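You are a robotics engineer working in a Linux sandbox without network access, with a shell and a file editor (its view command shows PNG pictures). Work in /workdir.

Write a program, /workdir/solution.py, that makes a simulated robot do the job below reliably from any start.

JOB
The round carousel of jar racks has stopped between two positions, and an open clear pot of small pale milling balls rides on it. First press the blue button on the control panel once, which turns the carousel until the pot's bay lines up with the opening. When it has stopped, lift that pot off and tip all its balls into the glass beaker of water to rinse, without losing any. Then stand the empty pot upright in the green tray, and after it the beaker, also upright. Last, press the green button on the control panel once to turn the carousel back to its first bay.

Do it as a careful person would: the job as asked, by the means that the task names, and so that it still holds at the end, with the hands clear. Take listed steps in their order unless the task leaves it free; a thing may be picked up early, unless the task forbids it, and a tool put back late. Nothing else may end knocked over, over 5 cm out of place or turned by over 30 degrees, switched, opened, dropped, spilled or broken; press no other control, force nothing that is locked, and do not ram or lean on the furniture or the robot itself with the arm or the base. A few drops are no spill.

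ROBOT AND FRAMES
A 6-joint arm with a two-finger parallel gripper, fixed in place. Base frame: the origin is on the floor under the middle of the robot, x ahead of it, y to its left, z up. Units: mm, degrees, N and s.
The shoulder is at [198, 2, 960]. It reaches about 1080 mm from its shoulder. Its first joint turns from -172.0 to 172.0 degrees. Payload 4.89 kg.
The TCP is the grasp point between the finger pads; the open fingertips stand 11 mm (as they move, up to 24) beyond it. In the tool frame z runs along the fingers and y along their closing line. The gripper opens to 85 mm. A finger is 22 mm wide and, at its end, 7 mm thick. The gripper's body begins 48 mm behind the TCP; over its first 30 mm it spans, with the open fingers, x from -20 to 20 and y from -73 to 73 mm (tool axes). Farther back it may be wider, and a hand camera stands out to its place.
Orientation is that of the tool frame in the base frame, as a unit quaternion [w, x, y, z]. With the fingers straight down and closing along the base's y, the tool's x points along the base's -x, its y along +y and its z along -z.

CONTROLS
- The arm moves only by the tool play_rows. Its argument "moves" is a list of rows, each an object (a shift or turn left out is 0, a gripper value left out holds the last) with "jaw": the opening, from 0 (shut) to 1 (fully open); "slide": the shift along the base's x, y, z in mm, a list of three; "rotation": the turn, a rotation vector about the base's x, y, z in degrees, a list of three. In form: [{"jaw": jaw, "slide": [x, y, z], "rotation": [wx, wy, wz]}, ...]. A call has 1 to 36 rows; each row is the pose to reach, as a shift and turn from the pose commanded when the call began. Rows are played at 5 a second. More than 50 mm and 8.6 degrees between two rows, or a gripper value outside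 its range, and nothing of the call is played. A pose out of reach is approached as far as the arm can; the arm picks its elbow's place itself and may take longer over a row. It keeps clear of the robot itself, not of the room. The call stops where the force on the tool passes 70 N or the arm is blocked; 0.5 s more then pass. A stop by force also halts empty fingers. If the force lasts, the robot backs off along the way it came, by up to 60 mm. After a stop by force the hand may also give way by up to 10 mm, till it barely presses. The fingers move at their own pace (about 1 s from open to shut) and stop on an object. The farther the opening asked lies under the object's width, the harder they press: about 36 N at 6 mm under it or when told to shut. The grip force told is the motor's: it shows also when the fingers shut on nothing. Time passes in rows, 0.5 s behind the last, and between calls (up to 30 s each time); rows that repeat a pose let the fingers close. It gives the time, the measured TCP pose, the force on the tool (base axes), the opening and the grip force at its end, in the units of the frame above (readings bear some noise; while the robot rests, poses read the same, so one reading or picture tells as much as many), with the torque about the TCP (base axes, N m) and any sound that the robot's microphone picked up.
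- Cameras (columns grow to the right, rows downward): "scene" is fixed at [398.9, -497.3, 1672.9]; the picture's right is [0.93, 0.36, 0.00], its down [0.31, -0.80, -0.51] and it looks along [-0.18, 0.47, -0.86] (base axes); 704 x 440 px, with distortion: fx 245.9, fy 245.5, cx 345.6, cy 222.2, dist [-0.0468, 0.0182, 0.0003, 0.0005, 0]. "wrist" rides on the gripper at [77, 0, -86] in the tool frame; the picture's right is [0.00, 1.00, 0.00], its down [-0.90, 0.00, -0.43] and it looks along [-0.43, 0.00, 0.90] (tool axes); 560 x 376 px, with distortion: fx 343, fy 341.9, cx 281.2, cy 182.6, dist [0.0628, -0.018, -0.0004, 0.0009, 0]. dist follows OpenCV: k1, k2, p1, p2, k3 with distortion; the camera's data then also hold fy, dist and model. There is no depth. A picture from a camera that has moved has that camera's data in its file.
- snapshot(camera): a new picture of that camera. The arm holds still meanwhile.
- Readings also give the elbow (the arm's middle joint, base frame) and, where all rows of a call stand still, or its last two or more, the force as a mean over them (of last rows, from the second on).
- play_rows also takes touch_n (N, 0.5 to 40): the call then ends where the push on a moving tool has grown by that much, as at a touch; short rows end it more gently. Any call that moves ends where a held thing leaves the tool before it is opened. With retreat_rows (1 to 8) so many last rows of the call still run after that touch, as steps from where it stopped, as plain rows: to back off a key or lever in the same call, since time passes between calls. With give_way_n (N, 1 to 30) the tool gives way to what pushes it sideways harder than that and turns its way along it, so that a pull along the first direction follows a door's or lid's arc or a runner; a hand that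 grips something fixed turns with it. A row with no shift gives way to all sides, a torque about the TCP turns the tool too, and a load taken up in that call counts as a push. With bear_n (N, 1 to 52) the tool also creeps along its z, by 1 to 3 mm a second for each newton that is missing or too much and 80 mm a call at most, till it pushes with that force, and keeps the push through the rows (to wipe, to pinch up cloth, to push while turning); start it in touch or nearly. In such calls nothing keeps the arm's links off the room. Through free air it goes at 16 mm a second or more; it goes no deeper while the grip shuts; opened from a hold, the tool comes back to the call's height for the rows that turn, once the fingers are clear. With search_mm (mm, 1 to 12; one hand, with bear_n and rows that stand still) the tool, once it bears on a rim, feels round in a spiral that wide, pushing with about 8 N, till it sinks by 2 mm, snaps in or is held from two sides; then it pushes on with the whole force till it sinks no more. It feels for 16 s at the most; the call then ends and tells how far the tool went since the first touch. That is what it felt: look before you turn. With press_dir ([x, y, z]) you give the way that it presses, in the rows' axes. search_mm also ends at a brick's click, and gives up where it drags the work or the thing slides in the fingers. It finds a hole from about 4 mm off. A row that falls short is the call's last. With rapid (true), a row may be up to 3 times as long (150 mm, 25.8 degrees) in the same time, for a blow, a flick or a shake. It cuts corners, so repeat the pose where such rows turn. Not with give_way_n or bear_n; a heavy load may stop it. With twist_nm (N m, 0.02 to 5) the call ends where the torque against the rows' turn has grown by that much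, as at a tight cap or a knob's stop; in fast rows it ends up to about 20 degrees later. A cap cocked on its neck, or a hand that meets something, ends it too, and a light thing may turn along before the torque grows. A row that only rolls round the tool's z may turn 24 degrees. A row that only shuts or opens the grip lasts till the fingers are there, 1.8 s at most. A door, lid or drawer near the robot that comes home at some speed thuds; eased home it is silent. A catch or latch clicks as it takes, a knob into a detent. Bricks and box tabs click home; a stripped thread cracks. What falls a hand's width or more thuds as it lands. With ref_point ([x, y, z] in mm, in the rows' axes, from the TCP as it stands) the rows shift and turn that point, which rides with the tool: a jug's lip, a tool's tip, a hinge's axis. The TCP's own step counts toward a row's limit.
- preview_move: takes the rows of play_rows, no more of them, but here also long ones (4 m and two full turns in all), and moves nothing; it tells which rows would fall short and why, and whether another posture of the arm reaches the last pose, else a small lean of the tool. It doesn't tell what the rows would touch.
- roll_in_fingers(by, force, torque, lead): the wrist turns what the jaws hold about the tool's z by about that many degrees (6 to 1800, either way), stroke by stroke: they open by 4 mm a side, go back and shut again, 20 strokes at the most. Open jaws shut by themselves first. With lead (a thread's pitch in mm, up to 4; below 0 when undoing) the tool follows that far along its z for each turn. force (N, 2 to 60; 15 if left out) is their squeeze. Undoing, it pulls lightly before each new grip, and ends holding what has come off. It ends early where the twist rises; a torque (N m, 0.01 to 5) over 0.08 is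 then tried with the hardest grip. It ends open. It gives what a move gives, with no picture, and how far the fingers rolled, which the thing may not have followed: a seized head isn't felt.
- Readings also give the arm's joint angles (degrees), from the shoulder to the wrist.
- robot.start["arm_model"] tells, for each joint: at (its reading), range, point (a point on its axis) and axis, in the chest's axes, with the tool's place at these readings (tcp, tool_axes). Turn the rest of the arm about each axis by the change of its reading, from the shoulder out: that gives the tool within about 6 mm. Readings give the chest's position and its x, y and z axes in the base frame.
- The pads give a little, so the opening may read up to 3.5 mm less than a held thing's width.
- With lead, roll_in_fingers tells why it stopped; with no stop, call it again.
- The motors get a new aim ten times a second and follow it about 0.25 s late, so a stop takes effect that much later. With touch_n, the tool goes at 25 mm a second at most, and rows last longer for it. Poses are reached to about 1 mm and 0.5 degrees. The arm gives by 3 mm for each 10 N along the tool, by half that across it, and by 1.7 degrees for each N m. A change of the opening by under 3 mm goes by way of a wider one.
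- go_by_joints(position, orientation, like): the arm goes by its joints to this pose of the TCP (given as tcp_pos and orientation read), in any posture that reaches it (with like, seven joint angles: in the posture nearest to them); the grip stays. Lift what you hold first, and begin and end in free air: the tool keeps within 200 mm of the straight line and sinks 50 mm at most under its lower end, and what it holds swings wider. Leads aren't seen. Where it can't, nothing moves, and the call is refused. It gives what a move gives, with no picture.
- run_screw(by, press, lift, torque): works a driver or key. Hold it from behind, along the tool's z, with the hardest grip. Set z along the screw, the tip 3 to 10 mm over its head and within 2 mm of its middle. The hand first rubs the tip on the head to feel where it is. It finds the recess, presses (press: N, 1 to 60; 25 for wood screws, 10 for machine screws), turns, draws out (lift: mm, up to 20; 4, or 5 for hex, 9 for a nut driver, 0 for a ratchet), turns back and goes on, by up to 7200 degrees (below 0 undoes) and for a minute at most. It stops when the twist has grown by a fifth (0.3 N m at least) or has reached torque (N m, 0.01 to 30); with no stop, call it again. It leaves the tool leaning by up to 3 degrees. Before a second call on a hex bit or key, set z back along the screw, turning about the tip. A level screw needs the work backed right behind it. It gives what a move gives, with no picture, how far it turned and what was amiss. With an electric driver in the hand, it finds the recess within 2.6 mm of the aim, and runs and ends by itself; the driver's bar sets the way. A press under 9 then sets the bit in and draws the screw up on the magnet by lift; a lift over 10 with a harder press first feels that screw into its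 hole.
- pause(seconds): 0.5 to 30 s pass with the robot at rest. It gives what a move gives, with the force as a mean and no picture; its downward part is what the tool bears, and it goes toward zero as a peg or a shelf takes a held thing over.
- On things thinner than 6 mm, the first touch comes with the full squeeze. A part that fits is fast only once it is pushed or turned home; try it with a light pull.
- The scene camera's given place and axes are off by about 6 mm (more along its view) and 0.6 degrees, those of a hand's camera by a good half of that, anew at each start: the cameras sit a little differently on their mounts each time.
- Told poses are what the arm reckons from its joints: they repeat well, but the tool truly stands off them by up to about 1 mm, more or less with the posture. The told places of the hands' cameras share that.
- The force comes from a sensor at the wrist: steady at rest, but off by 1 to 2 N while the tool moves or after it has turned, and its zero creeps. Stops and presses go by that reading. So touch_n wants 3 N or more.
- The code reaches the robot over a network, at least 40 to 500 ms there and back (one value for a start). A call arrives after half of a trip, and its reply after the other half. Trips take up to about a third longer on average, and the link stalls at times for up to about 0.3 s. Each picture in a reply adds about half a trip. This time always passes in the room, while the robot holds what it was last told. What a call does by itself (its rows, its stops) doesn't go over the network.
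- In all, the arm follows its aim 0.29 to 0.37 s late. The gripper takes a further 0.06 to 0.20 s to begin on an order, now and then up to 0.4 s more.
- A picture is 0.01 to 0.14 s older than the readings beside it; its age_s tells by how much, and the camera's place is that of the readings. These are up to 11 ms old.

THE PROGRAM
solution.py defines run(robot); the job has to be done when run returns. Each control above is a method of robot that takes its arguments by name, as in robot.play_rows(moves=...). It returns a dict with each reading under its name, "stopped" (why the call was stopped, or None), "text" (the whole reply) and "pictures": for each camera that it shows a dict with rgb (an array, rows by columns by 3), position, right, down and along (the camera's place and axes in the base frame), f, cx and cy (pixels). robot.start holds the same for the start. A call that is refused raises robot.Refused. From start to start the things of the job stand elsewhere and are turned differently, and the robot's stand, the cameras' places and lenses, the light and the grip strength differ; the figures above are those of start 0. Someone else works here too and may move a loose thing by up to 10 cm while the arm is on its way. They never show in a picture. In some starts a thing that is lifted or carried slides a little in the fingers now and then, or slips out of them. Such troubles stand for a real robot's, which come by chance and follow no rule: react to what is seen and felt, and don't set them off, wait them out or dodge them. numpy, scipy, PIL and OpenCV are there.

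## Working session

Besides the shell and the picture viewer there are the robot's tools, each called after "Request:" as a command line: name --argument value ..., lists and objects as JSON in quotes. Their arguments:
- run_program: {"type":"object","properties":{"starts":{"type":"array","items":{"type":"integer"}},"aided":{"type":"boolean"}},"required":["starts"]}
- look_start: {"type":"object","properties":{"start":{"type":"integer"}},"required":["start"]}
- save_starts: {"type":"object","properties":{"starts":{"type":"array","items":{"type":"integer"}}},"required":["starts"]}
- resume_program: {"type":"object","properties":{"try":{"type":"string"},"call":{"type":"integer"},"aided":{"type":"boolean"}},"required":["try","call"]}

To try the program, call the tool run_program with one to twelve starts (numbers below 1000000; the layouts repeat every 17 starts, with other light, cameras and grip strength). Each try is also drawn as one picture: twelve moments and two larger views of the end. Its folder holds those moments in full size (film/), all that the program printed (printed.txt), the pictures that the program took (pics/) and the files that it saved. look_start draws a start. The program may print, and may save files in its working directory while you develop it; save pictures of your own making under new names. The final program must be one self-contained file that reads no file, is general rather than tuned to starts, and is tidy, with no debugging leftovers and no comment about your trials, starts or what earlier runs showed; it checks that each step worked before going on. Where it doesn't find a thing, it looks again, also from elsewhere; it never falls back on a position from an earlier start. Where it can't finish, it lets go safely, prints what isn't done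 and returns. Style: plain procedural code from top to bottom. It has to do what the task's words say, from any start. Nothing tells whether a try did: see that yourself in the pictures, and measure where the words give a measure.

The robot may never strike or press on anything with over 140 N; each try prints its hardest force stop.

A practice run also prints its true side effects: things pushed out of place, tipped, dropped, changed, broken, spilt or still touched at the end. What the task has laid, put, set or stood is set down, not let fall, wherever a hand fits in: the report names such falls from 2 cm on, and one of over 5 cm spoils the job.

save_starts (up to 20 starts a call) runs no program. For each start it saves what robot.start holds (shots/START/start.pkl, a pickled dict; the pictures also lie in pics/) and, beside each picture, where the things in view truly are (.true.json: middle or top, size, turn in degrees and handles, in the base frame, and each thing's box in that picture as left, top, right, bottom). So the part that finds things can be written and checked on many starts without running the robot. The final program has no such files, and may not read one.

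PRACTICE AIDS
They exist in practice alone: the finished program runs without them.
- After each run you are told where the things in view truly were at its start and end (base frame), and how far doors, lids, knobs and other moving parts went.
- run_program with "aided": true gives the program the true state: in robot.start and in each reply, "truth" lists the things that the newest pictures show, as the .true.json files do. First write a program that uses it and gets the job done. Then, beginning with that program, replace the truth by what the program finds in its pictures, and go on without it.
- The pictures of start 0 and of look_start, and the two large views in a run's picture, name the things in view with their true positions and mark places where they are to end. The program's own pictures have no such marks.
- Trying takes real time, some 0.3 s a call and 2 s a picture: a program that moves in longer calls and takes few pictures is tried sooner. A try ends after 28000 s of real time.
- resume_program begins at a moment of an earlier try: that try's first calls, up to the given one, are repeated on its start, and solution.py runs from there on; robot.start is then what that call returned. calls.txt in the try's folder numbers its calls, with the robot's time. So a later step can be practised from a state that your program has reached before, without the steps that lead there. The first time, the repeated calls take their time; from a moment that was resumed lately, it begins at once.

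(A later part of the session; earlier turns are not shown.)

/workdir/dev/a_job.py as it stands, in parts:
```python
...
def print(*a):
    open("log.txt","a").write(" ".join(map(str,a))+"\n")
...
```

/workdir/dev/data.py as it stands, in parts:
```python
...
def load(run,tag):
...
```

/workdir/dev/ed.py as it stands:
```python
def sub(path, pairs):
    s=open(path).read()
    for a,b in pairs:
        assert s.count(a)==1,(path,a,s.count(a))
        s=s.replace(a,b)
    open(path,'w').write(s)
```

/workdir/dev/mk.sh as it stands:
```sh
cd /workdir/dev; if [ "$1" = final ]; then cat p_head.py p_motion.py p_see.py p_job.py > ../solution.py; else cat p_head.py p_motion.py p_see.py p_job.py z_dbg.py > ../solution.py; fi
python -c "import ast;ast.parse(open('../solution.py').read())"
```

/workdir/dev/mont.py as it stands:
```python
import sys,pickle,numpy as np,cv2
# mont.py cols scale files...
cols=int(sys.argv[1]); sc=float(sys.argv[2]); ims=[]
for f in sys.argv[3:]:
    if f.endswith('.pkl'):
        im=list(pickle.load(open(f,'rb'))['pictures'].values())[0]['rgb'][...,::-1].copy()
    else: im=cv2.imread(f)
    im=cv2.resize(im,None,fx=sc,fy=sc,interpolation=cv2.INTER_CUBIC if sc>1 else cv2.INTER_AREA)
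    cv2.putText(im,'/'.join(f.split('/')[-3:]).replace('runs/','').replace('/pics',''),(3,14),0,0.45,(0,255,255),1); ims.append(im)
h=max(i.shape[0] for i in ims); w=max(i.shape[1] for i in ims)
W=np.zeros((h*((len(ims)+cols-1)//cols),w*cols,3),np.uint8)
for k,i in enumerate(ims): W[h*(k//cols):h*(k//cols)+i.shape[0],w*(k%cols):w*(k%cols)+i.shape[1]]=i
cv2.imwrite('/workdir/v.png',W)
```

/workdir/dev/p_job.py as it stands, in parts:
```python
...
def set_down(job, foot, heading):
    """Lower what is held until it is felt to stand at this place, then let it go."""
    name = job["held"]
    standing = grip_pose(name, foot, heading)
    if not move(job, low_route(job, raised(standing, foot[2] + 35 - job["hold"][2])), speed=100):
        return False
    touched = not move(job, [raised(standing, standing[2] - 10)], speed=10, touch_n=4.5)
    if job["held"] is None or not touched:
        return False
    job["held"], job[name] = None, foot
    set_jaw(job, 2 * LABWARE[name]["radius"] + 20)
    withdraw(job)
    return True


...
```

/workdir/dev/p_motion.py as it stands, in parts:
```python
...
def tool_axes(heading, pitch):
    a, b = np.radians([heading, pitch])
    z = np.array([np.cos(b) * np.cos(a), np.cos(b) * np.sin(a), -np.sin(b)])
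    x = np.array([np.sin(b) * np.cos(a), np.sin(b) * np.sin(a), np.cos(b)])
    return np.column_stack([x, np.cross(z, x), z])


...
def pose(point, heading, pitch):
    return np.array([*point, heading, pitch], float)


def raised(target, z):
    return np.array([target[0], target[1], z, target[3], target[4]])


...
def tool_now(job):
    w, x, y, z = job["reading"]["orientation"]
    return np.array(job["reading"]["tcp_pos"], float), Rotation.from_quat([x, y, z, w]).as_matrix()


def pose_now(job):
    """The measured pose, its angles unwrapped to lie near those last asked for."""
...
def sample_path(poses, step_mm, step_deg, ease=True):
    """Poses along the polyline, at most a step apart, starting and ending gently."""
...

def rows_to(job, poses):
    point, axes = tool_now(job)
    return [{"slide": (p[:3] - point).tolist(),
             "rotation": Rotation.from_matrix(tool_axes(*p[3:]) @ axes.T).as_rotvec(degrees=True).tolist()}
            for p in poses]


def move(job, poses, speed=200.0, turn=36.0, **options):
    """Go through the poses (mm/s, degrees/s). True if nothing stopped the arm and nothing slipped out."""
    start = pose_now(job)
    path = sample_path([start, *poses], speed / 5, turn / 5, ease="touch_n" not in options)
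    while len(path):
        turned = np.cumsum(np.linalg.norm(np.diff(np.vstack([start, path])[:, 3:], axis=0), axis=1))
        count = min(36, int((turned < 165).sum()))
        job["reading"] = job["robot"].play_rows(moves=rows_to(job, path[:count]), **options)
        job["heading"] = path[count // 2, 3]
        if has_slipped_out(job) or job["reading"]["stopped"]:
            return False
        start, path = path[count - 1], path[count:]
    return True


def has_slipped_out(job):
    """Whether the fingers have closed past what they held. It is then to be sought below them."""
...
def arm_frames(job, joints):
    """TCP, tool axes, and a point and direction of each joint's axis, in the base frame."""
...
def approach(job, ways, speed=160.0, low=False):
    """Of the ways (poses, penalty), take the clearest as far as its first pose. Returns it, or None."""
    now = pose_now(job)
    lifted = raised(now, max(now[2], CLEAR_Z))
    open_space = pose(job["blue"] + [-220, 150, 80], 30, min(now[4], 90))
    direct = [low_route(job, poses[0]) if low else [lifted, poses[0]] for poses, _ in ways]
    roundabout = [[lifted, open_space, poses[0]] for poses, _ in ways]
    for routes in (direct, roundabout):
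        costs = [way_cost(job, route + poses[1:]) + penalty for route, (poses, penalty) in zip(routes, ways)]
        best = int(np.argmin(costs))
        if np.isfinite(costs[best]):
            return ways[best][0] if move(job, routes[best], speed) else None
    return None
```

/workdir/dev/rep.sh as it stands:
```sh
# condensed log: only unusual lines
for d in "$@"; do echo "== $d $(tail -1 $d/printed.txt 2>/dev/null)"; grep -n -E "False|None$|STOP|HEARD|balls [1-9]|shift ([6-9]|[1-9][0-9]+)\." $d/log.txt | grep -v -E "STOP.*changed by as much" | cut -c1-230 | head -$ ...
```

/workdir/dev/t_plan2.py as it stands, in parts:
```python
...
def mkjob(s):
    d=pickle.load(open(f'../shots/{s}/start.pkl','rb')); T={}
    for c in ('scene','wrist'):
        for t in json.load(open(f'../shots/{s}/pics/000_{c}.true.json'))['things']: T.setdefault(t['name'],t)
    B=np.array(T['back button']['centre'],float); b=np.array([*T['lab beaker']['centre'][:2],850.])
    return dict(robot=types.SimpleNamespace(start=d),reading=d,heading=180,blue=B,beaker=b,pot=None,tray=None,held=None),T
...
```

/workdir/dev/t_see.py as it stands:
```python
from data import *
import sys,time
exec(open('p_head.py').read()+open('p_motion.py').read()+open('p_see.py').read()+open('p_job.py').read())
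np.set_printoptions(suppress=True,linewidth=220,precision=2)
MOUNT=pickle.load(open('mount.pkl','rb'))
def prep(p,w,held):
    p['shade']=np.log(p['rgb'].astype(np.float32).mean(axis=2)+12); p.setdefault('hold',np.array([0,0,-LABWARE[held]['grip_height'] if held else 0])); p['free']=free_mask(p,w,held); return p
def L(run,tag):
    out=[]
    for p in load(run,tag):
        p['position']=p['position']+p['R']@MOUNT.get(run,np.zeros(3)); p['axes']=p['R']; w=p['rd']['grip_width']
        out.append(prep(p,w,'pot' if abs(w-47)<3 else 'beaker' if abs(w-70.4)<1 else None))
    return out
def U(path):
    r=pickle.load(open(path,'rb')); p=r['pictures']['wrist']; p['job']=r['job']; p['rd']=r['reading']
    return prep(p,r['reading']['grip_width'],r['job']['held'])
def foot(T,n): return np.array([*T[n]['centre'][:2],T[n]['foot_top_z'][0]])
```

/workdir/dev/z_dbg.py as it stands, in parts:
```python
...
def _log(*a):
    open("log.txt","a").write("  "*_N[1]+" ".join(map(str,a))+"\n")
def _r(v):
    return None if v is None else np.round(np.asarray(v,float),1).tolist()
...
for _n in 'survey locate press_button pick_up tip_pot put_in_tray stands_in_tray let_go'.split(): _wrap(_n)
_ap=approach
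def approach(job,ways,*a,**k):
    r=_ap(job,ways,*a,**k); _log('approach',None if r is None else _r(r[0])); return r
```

View /workdir/v.png

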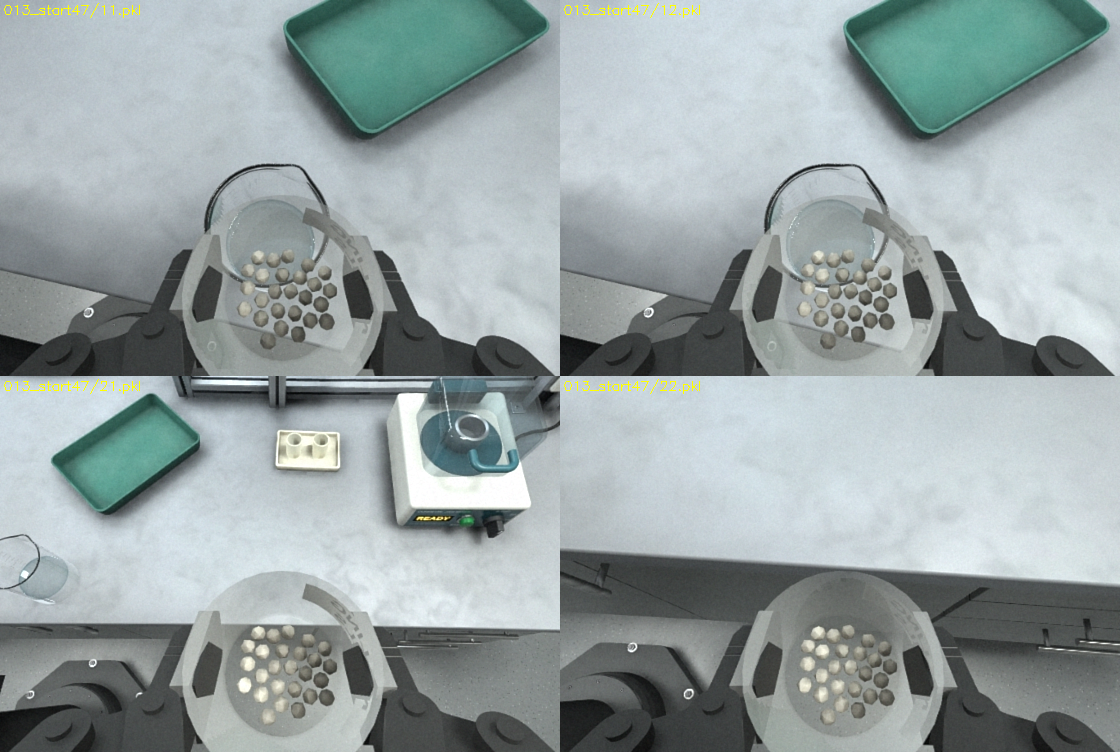

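```bash
cd /workdir/dev; python - <<'E'
from t_see import *
for n in (10,11,12,13,18,21,22,23):
    r=pickle.load(open(f'../runs/013_start47/{n:02d}.pkl','rb'))['reading']
    print(n,r['tcp_pos'],r['joint angles'],r['elbow'],r['stopped'])
    if n in (11,22): print(r['text'][:900])
d=pickle.load(open('../shots/13/start.pkl','rb')); print(d['arm_model']['range'], d['chest position'])
E
grep -n "approach" ../runs/*_start30/log.txt | head -8;  grep -rn "preview" *.py | head -5
```

```text
10 [582.7, -305.3, 948.3] [-57.8, 14.3, 0.0, 125.5, 167.6, 52.9, 131.8] [121.9, -85.0, 1372.1] None
11 [255.3, -351.9, 1019.0] [-105.9, -12.0, 0.0, 123.3, 85.7, 51.6, 52.2] [91.1, 83.0, 1376.0] None
time_s: 56.6
tcp_pos: [255.3, -351.9, 1019.0]
orientation: [-0.042, 0.918, 0.103, 0.38]
wrist_force: [0.5, 0.3, 0.0]
moment: [-0.02, 0.08, -0.03]
grip_width: 46.4
grasp_force: 27.6
joint angles: [-105.9, -12.0, 0.0, 123.3, 85.7, 51.6, 52.2]
elbow: [91.1, 83.0, 1376.0]
out of reach, approached as far as the arm can: row 15 (row 15: the arm would meet the robot's body; short by 18.0 mm and 1.0 degrees)
joints allow a turn about the tool's z of: [120.0, -220.0]
chest position: [0.1, 0.0, 960.0]
chest axes: [[1.0, -0.0001, 0.0], [0.0001, 1.0, 0.0], [0.0, 0.0, 1.0]]
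12 [255.2, -351.9, 1018.9] [-105.9, -12.0, 0.0, 123.3, 85.7, 51.6, 52.2] [91.1, 83.0, 1376.0] None
13 [255.2, -351.9, 1018.9] [-105.9, -12.0, 0.0, 123.3, 85.7, 51.6, 52.2] [91.1, 83.0, 1376.0] None
18 [255.2, -351.9, 1018.9] [-105.9, -12.0, 0.0, 123.3, 85.7, 51.6, 52.2] [91.1, 83.0, 1376.0] None
21 [154.8, -674.7, 1249.8] [-107.9, 27.3, 0.0, 46.0, 56.0, 47.5, 64.9] [6.9, -188.0, 1337.9] None
22 [165.2, -598.0, 947.4] [-108.8, 22.9, 0.0, 97.2, 99.2, 49.3, 59.8] [13.1, -159.2, 1350.9] None
time_s: 84.4
tcp_pos: [165.2, -598.0, 947.4]
orientation: [-0.013, 0.923, 0.029, 0.382]
wrist_force: [0.3, -0.5, -0.6]
moment: [0.04, 0.01, 0.05]
grip_width: 46.4
grasp_force: 27.4
joint angles: [-108.8, 22.9, 0.0, 97.2, 99.2, 49.3, 59.8]
elbow: [13.1, -159.2, 1350.9]
out of reach, approached as far as the arm can: row 16 (row 16: the arm would meet the robot's body; short by 25.0 mm and 1.0 degrees)
joints allow a turn about the tool's z of: [110.0, -230.0]
chest position: [0.1, 0.0, 960.0]
chest axes: [[1.0, 0.0, 0.0], [0.0, 1.0, 0.0], [0.0, 0.0, 1.0]]
23 [165.2, -598.0, 948.4] [-108.8, 22.9, 0.0, 97.2, 99.1, 49.2, 59.8] [13.9, -159.0, 1352.1] None
[[-170.0, 170.0], [-95.0, 112.0], [0.0, 0.0], [2.0, 164.0], [-66.0, 273.0], [-170.0, 170.0], [-175.0, 175.0]] [0.1, -0.1, 960.0]
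4:  approach [319.8, -476.3, 1230.0, 0.0, 70.0]
8:  approach [319.8, -476.3, 1230.0, 0.0, 70.0]
12:  approach [421.2, -576.3, 1099.9, 0.0, 30.0]
19:    approach [593.5, -325.3, 1098.0, 0.0, 45.0]
22:  approach [709.2, -307.3, 1003.4, 0.0, 45.0]
28:  approach [196.8, -363.5, 1010.0, 15.0, 45.0]
35:  approach [413.0, -448.5, 1010.0, 15.0, 45.0]
45:    approach [206.4, -358.3, 1065.0, 15.0, 70.0]
```

```bash
cd /workdir; ls runs/013_start47/film | head -20; python dev/mont.py 2 0.8 shots/13/pics/000_scene.png $(ls runs/013_start47/film/* | sed -n '4p;5p;7p'); cd dev; python - <<'E'
from t_plan2 import *
job,T=mkjob(13)
for j in ([-105.9, -12.0, 0.0, 123.3, 85.7, 51.6, 52.2],[-108.8, 22.9, 0.0, 97.2, 99.2, 49.3, 59.8]):
    tcp,tool,pts,ax=arm_frames(job,np.array(j)); print(tcp); print(pts)
print(job['robot'].start['text'][:1500])
E
```

```text
00_0s.png
01_17s.png
02_37s.png
03_57s.png
04_74s.png
05_90s.png
06_103s.png
07_122s.png
08_145s.png
09_170s.png
10_201s.png
11_233s.png
[ 255. -352. 1019.]
[[  60.   -0.  960.]
 [ 193.  -38.  960.]
 [ 193.  -38.  960.]
 [  91.   83. 1376.]
 [  -9. -268. 1233.]
 [ 113. -303. 1233.]
 [ 157. -374. 1119.]]
[ 165. -598.  948.]
[[  60.   -0.  960.]
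 [ 191.  -45.  960.]
 [ 191.  -45.  960.]
 [  13. -159. 1351.]
 [ -96. -480. 1155.]
 [  24. -521. 1155.]
 [  65. -605. 1048.]]
time_s: 0.0
tcp_pos: [337.4, -191.2, 1291.3]
orientation: [0.0, 0.0, 1.0, -0.001]
wrist_force: [0.0, 0.0, 0.0]
moment: [0.0, 0.0, 0.0]
grip_width: 85.1
grasp_force: 0.0
joint angles: [-58.0, -19.7, 0.0, 83.5, 63.9, 90.0, -58.0]
elbow: [-10.0, 125.1, 1360.0]
chest position: [0.1, -0.1, 960.0]
chest axes: [[1.0, 0.0, 0.0], [0.0, 1.0, 0.0], [0.0, 0.0, 1.0]]
```

View /workdir/v.png

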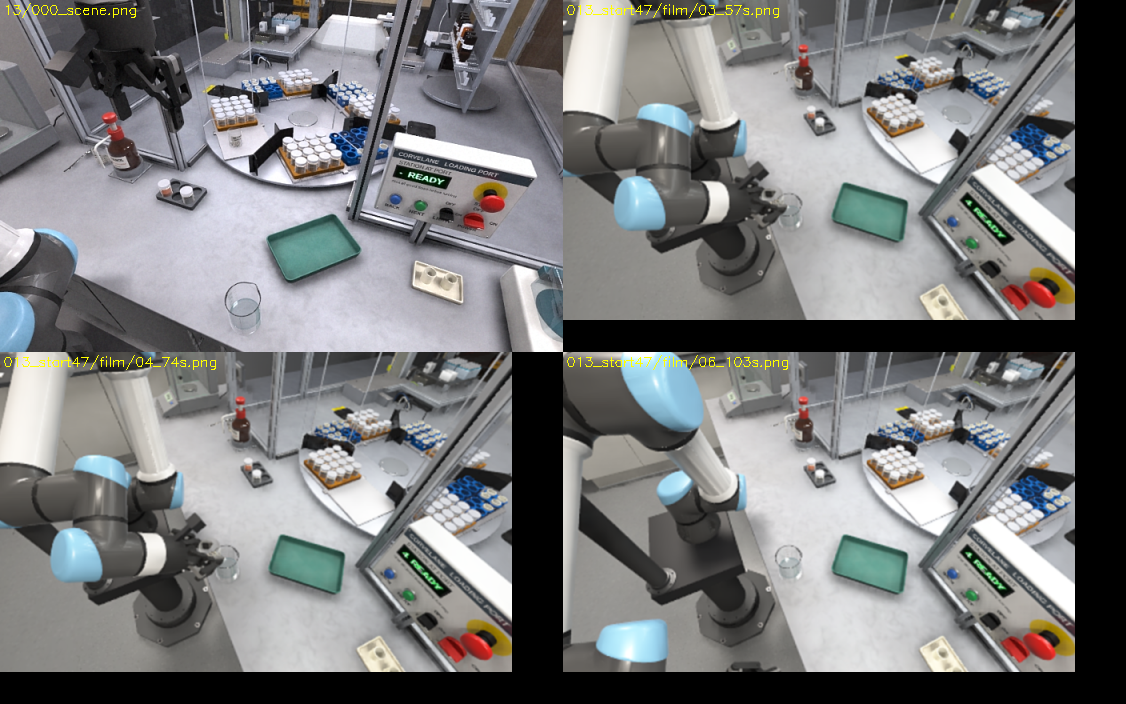

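```bash
cd /workdir; python - <<'E'
import glob,pickle,re
for f in sorted(glob.glob('runs/0*/[0-9][0-9]*.pkl')):
    if '013_start47' in f: continue
    r=pickle.load(open(f,'rb')).get('reading') or {}
    m=re.search(r'out of reach.*',r.get('text',''))
    if m: print(f,r['tcp_pos'],m.group(0)[40:160])
E
python - <<'E'
import pickle
for n in (11,12): 
    r=pickle.load(open(f'/workdir/runs/009_start30/{n}.pkl','rb'))['reading']; print(r['tcp_pos'],r['joint angles'])
E
sed -n '24,32p' runs/013_start47/calls.txt
cat dev/p_head.py dev/p_motion.py > solution.py; cat >> solution.py <<'E'
def run(robot):
    job={"robot":robot,"reading":robot.start,"heading":0}
    print(pose_now(job))
    for tg in ([197,-360,1010,15,45],[260,-430,1010,60,45],[295,-435,1010,90,45],[1500,0,1010,0,45]):
        r=robot.preview_move(moves=rows_to(job,sample_path([pose_now(job),tg],100,20,False)))
        print({k:v for k,v in r.items() if k!='pictures'})
E
```

```text
runs/005_start1/18_poured.pkl [485.0, -610.1, 981.3] rm can: row 17 (row 17: the arm would meet the robot's body; short by 2.0 mm and 4.0 degrees)
runs/006_start13/15_bkfar.pkl [251.8, -353.4, 1009.0] rm can: row 14 (row 14: the arm would meet the robot's body; short by 27.0 mm and 1.0 degrees)
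runs/006_start13/19_back.pkl [229.6, -352.3, 1003.8] rm can: row 18 (row 18: the arm would meet the robot's body; short by 6.0 mm and 1.0 degrees)
runs/006_start14/18_poured.pkl [495.0, -559.8, 981.0] rm can: row 19 (row 19: the arm would meet the robot's body; short by 3.0 mm and 5.0 degrees)
runs/009_start30/12.pkl [251.9, -355.4, 1009.4] rm can: row 14 (row 14: the arm would meet the robot's body; short by 28.0 mm and 1.0 degrees)
runs/009_start30/15.pkl [222.5, -355.3, 1005.4] rm can: row 17 (row 17: the arm would meet the robot's body; short by 7.0 mm and 2.0 degrees)
runs/010_start43/02.pkl [298.6, -209.8, 1256.2] rm can: row 8 (row 8: the arm would meet the robot's body; short by 5.0 mm and 0.0 degrees)
runs/013_start46/02.pkl [302.7, -216.3, 1258.2] rm can: row 8 (row 8: the arm would meet the robot's body; short by 17.0 mm and 1.0 degrees)
[795.9, -307.0, 915.3] [-40.6, 38.2, 0.0, 95.0, 170.4, 62.4, 148.8]
[251.9, -355.4, 1009.4] [-106.3, -11.0, 0.0, 124.0, 87.2, 51.7, 51.9]
24 43.7 s snapshot
25 46.4 s play_rows
26 48.2 s play_rows
27 51.9 s play_rows
28 52.1 s snapshot
29 56.6 s play_rows
30 56.9 s snapshot
31 58.5 s play_rows
32 58.8 s snapshot
```

Request:
resume_program --try "runs/013_start47" --call 28

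```text
start 47: the program ran to its end; ended at 53 s after 4 calls; force stops 0; side effects: ball pot is still touched; picture: runs/014_start47/film.png
truly, at the start (base frame, mm): back button middle [602.0, -575.0, 1018.0], slid to -0.0 (shut 0.0, open 4.0); ball pot middle [825.0, -37.0, 913.0], turned -36.0 degrees; lab beaker middle [295.0, -335.0, 897.0], turned 164.0 degrees; jar tray top [518.0, -417.0, 854.0], turned -45.0 degrees; next button middle [602.0, -630.0, 1018.0], slid to -0.0 (shut 0.0, open 4.0); jar tray middle [518.0, -417.0, 864.0], turned -45.0 degrees
truly, at the end (base frame, mm): back button middle [602.0, -575.0, 1018.0], slid to -0.0 (shut 0.0, open 4.0); ball pot middle [584.0, -306.0, 946.0], turned 14.0 degrees; lab beaker middle [295.0, -335.0, 897.0], turned 164.0 degrees; jar tray top [518.0, -417.0, 854.0], turned -45.0 degrees; next button middle [602.0, -630.0, 1018.0], slid to -0.0 (shut 0.0, open 4.0); jar tray middle [518.0, -417.0, 864.0], turned -45.0 degrees; jar lid middle [772.0, -178.0, 934.0], turned 95.0 degrees; sample jar middle [772.0, -178.0, 911.0], turned 95.0 degrees; jar lid middle [772.0, -138.0, 934.0], turned -148.0 degrees; sample jar middle [772.0, -138.0, 911.0], turned -148.0 degrees; jar lid middle [811.0, -178.0, 934.0], turned 134.0 degrees; jar lid middle [772.0, -97.0, 934.0], turned 81.0 degrees; jar lid middle [811.0, -137.0, 934.0], turned -22.0 degrees; jar lid middle [850.0, -178.0, 934.0], turned -78.0 degrees; jar lid middle [811.0, -98.0, 934.0], turned 45.0 degrees; jar lid middle [772.0, -58.0, 934.0], turned 32.0 degrees
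truly, parts that move: back button slides from 0 (shut) to 4 (open) mm: -0 at the start, -0 to 3.1 on the way, -0 at the end; next button slides from 0 (shut) to 4 (open) mm: -0 at the start, -0 to -0 on the way, -0 at the end; cell light switch turns from 0 (shut) to 90 (open) degrees: 90 at the start, 90 to 90 on the way, 90 at the end; emergency stop button slides from 0 (shut) to 8 (open) mm: 0 at the start, 0 to 0 on the way, 0 at the end; cell power switch turns from 0 (shut) to 90 (open) degrees: 90 at the start, 90 to 90 on the way, 90 at the end
[ 5.82800000e+02 -3.05400000e+02  9.48400000e+02  2.57713731e-02
  4.49716934e+01]
{'stopped': None, 'text': "would fall short: row 4 (row 4: the arm would meet the robot's body; short by 59.0 mm and 2.0 degrees; no clear posture reaches the last pose from here; it does with the tool turned by [10.0, 3.0, 11.0] degrees about the base axes)", 'would fall short': "row 4 (row 4: the arm would meet the robot's body; short by 59.0 mm and 2.0 degrees; no clear posture reaches the last pose from here; it does with the tool turned by [10.0, 3.0, 11.0] degrees about the base axes)"}
{'stopped': None, 'text': 'every row is in reach', 'every row is in reach': ''}
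{'stopped': None, 'text': 'every row is in reach', 'every row is in reach': ''}
{'stopped': None, 'text': 'would fall short: row 6, 7, 8, 9, 10 (row 6: joint 3 at its end (1 is at the shoulder); short by 22.0 mm and 0.0 degrees; no clear posture reaches the last pose from here)', 'would fall short': 'row 6, 7, 8, 9, 10 (row 6: joint 3 at its end (1 is at the shoulder); short by 22.0 mm and 0.0 degrees; no clear posture reaches the last pose from here)'}
```

```bash
cd /workdir; cat dev/p_head.py dev/p_motion.py > solution.py; cat >> solution.py <<'E'
def run(robot):
    job={"robot":robot,"reading":robot.start,"heading":0}
    now=pose_now(job)
    for tgs in ([[450,-300,1100,200,45]],[[450,-300,1100,250,45]],[[450,-300,1100,150,45],[450,-300,1100,150,167]],[[450,-300,1100,210,45],[450,-300,1100,210,167]],[[450,-300,1100,400,45]],[[450,-300,1100,-15,90],[450,-300,1100,-200,90]]):
        rows=rows_to(job,sample_path([now,*tgs],100,20,False))
        try: r=robot.preview_move(moves=rows)['text'][:200]
        except robot.Refused as e: r='REF '+str(e)
        print(tgs[-1][3:],len(rows),max(round(np.linalg.norm(x['rotation'])) for x in rows),r)
E
```

```text
(no output)
```

Request:
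resume_program --try "runs/013_start47" --call 28

```text
start 47: the program ran to its end; ended at 54 s after 6 calls; force stops 0; side effects: ball pot is still touched; picture: runs/015_start47/film.png
truly, at the start (base frame, mm): back button middle [602.0, -575.0, 1018.0], slid to -0.0 (shut 0.0, open 4.0); ball pot middle [825.0, -37.0, 913.0], turned -36.0 degrees; lab beaker middle [295.0, -335.0, 897.0], turned 164.0 degrees; jar tray top [518.0, -417.0, 854.0], turned -45.0 degrees; next button middle [602.0, -630.0, 1018.0], slid to -0.0 (shut 0.0, open 4.0); jar tray middle [518.0, -417.0, 864.0], turned -45.0 degrees
truly, at the end (base frame, mm): back button middle [602.0, -575.0, 1018.0], slid to -0.0 (shut 0.0, open 4.0); ball pot middle [584.0, -306.0, 946.0], turned 14.0 degrees; lab beaker middle [295.0, -335.0, 897.0], turned 164.0 degrees; jar tray top [518.0, -417.0, 854.0], turned -45.0 degrees; next button middle [602.0, -630.0, 1018.0], slid to -0.0 (shut 0.0, open 4.0); jar tray middle [518.0, -417.0, 864.0], turned -45.0 degrees; jar lid middle [772.0, -178.0, 934.0], turned 95.0 degrees; sample jar middle [772.0, -178.0, 911.0], turned 95.0 degrees; jar lid middle [772.0, -138.0, 934.0], turned -148.0 degrees; sample jar middle [772.0, -138.0, 911.0], turned -148.0 degrees; jar lid middle [811.0, -178.0, 934.0], turned 134.0 degrees; jar lid middle [772.0, -97.0, 934.0], turned 81.0 degrees; jar lid middle [811.0, -137.0, 934.0], turned -22.0 degrees; jar lid middle [850.0, -178.0, 934.0], turned -78.0 degrees; jar lid middle [811.0, -98.0, 934.0], turned 45.0 degrees; jar lid middle [772.0, -58.0, 934.0], turned 32.0 degrees
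truly, parts that move: back button slides from 0 (shut) to 4 (open) mm: -0 at the start, -0 to -0 on the way, -0 at the end; next button slides from 0 (shut) to 4 (open) mm: -0 at the start, -0 to -0 on the way, -0 at the end
[200, 45] 10 180 would fall short: row 10 (row 10: joint 6 at its end (1 is at the shoulder); short by 6.0 mm and 111.0 degrees; another posture of the arm reaches the last pose)
[250, 45] 13 173 would fall short: row 10, 11, 12, 13 (row 10: joint 6 at its end (1 is at the shoulder); short by 5.0 mm and 121.0 degrees; another posture of the arm reaches the last pose)
[150, 167] 14 166 every row is in reach
[210, 167] 17 176 would fall short: row 10, 11, 12, 13, 14, 15, 16, 17 (row 10: joint 6 at its end (1 is at the shoulder); short by 6.0 mm and 117.0 degrees; another posture of the arm reaches the last pose)
[400, 45] 20 180 would fall short: row 10, 11, 12, 13, 14, 15, 16 (row 10: joint 6 at its end (1 is at the shoulder); short by 3.0 mm and 117.0 degrees; another posture of the arm reaches the last pose)
[-200, 90] 12 180 would fall short: row 5, 6, 7, 8, 9, 10, 11 (row 5: joint 6 at its end (1 is at the shoulder); short by 2.0 mm and 15.0 degrees; another posture of the arm reaches the last pose)
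```

```bash
cd /workdir/dev; python - <<'E'
from ed import sub
sub('p_motion.py',[('''def rows_to(job, poses):
    point, axes = tool_now(job)
    return [{"slide": (p[:3] - point).tolist(),
             "rotation": Rotation.from_matrix(tool_axes(*p[3:]) @ axes.T).as_rotvec(degrees=True).tolist()}
            for p in poses]
''','''def rows_to(job, poses):
    """Rows from the present pose. Their rotation vectors run on smoothly past half a turn."""
    point, axes = tool_now(job)
    rows, last = [], np.zeros(3)
    for target in poses:
        turn = Rotation.from_matrix(tool_axes(*target[3:]) @ axes.T).as_rotvec(degrees=True)
        last = turn * (1 - 360 / np.linalg.norm(turn)) if turn @ last < -90 ** 2 else turn
        rows.append({"slide": (target[:3] - point).tolist(), "rotation": last.tolist()})
    return rows


def in_reach(job, poses):
    """Whether the robot's own preview finds the whole way in reach and clear of its body."""
    path = sample_path([pose_now(job), *poses], 50, 15, ease=False)
    path = path[::-1][::int(np.ceil(len(path) / 36))][::-1]
    return "would fall short" not in job["robot"].preview_move(moves=rows_to(job, path))["text"]
'''),
('''    """Go through the poses (mm/s, degrees/s). True if nothing stopped the arm and nothing slipped out."""''',
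'''    """Go through the poses (mm/s, degrees/s). True if the arm got there and nothing slipped out."""'''),
('''        if has_slipped_out(job) or job["reading"]["stopped"]:
            return False
        start, path = path[count - 1], path[count:]
''','''        start, path = path[count - 1], path[count:]
        if has_slipped_out(job) or job["reading"]["stopped"] or np.abs(pose_now(job) - start).max() > 8:
            return False
'''),
('''        best = int(np.argmin(costs))
        if np.isfinite(costs[best]):
            return ways[best][0] if move(job, routes[best], speed) else None
''','''        for index in np.argsort(costs):
            route, way = routes[index], ways[index][0]
            if np.isfinite(costs[index]) and in_reach(job, route + way[1:]):
                return way if move(job, route, speed) else None
''')])
sub('p_job.py',[('''    touched = not move(job, [raised(standing, standing[2] - 10)], speed=10, touch_n=4.5)
    if job["held"] is None or not touched:
''','''    move(job, [raised(standing, standing[2] - 10)], speed=10, touch_n=4.5)
    if job["held"] is None or not job["reading"]["stopped"]:
''')])
sub('z_dbg.py',[('''_ap=approach
''','''_ir=in_reach
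def in_reach(job,poses):
    r=_ir(job,poses)
    if not r: _log('UNREACH',_r(poses[-1]))
    return r
_ap=approach
''')])
E
cd ..; cat dev/p_head.py dev/p_motion.py > solution.py; cat >> solution.py <<'E'
def run(robot):
    job={"robot":robot,"reading":robot.start,"heading":0}
    now=pose_now(job)
    for tgs in ([[450,-300,1100,200,45]],[[450,-300,1100,250,45]],[[450,-300,1100,210,45],[450,-300,1100,210,167]],[[450,-300,1100,270,45],[450,-300,1100,270,167]]):
        rows=rows_to(job,sample_path([now,*tgs],50,15,False))
        try: r=robot.preview_move(moves=rows)['text'][:200]
        except robot.Refused as e: r='REF '+str(e)
        print(tgs[-1][3:],len(rows),max(round(np.linalg.norm(x['rotation'])) for x in rows),r,in_reach(job,tgs))
E
```

```text
(no output)
```

Request:
resume_program --try "runs/013_start47" --call 28

```text
start 47: the program ran to its end; ended at 54 s after 8 calls; force stops 0; side effects: ball pot is still touched; picture: runs/016_start47/film.png
truly, at the start (base frame, mm): back button middle [602.0, -575.0, 1018.0], slid to -0.0 (shut 0.0, open 4.0); ball pot middle [825.0, -37.0, 913.0], turned -36.0 degrees; lab beaker middle [295.0, -335.0, 897.0], turned 164.0 degrees; jar tray top [518.0, -417.0, 854.0], turned -45.0 degrees; next button middle [602.0, -630.0, 1018.0], slid to -0.0 (shut 0.0, open 4.0); jar tray middle [518.0, -417.0, 864.0], turned -45.0 degrees
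truly, at the end (base frame, mm): back button middle [602.0, -575.0, 1018.0], slid to -0.0 (shut 0.0, open 4.0); ball pot middle [584.0, -306.0, 946.0], turned 14.0 degrees; lab beaker middle [295.0, -335.0, 897.0], turned 164.0 degrees; jar tray top [518.0, -417.0, 854.0], turned -45.0 degrees; next button middle [602.0, -630.0, 1018.0], slid to -0.0 (shut 0.0, open 4.0); jar tray middle [518.0, -417.0, 864.0], turned -45.0 degrees; jar lid middle [772.0, -178.0, 934.0], turned 95.0 degrees; sample jar middle [772.0, -178.0, 911.0], turned 95.0 degrees; jar lid middle [772.0, -138.0, 934.0], turned -148.0 degrees; sample jar middle [772.0, -138.0, 911.0], turned -148.0 degrees; jar lid middle [811.0, -178.0, 934.0], turned 134.0 degrees; jar lid middle [772.0, -97.0, 934.0], turned 81.0 degrees; jar lid middle [811.0, -137.0, 934.0], turned -22.0 degrees; jar lid middle [850.0, -178.0, 934.0], turned -78.0 degrees; jar lid middle [811.0, -98.0, 934.0], turned 45.0 degrees; jar lid middle [772.0, -58.0, 934.0], turned 32.0 degrees
truly, parts that move: back button slides from 0 (shut) to 4 (open) mm: -0 at the start, -0 to -0 on the way, -0 at the end; next button slides from 0 (shut) to 4 (open) mm: -0 at the start, -0 to -0 on the way, -0 at the end
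[200, 45] 14 200 every row is in reach True
[250, 45] 17 250 every row is in reach True
[210, 167] 23 210 every row is in reach True
[270, 167] 27 270 every row is in reach True
```

```bash
cd /workdir/dev; sed -i 's/False|None\$|STOP/False|None$|UNREACH|STOP/' rep.sh; sh mk.sh
```

```text
(no output)
```

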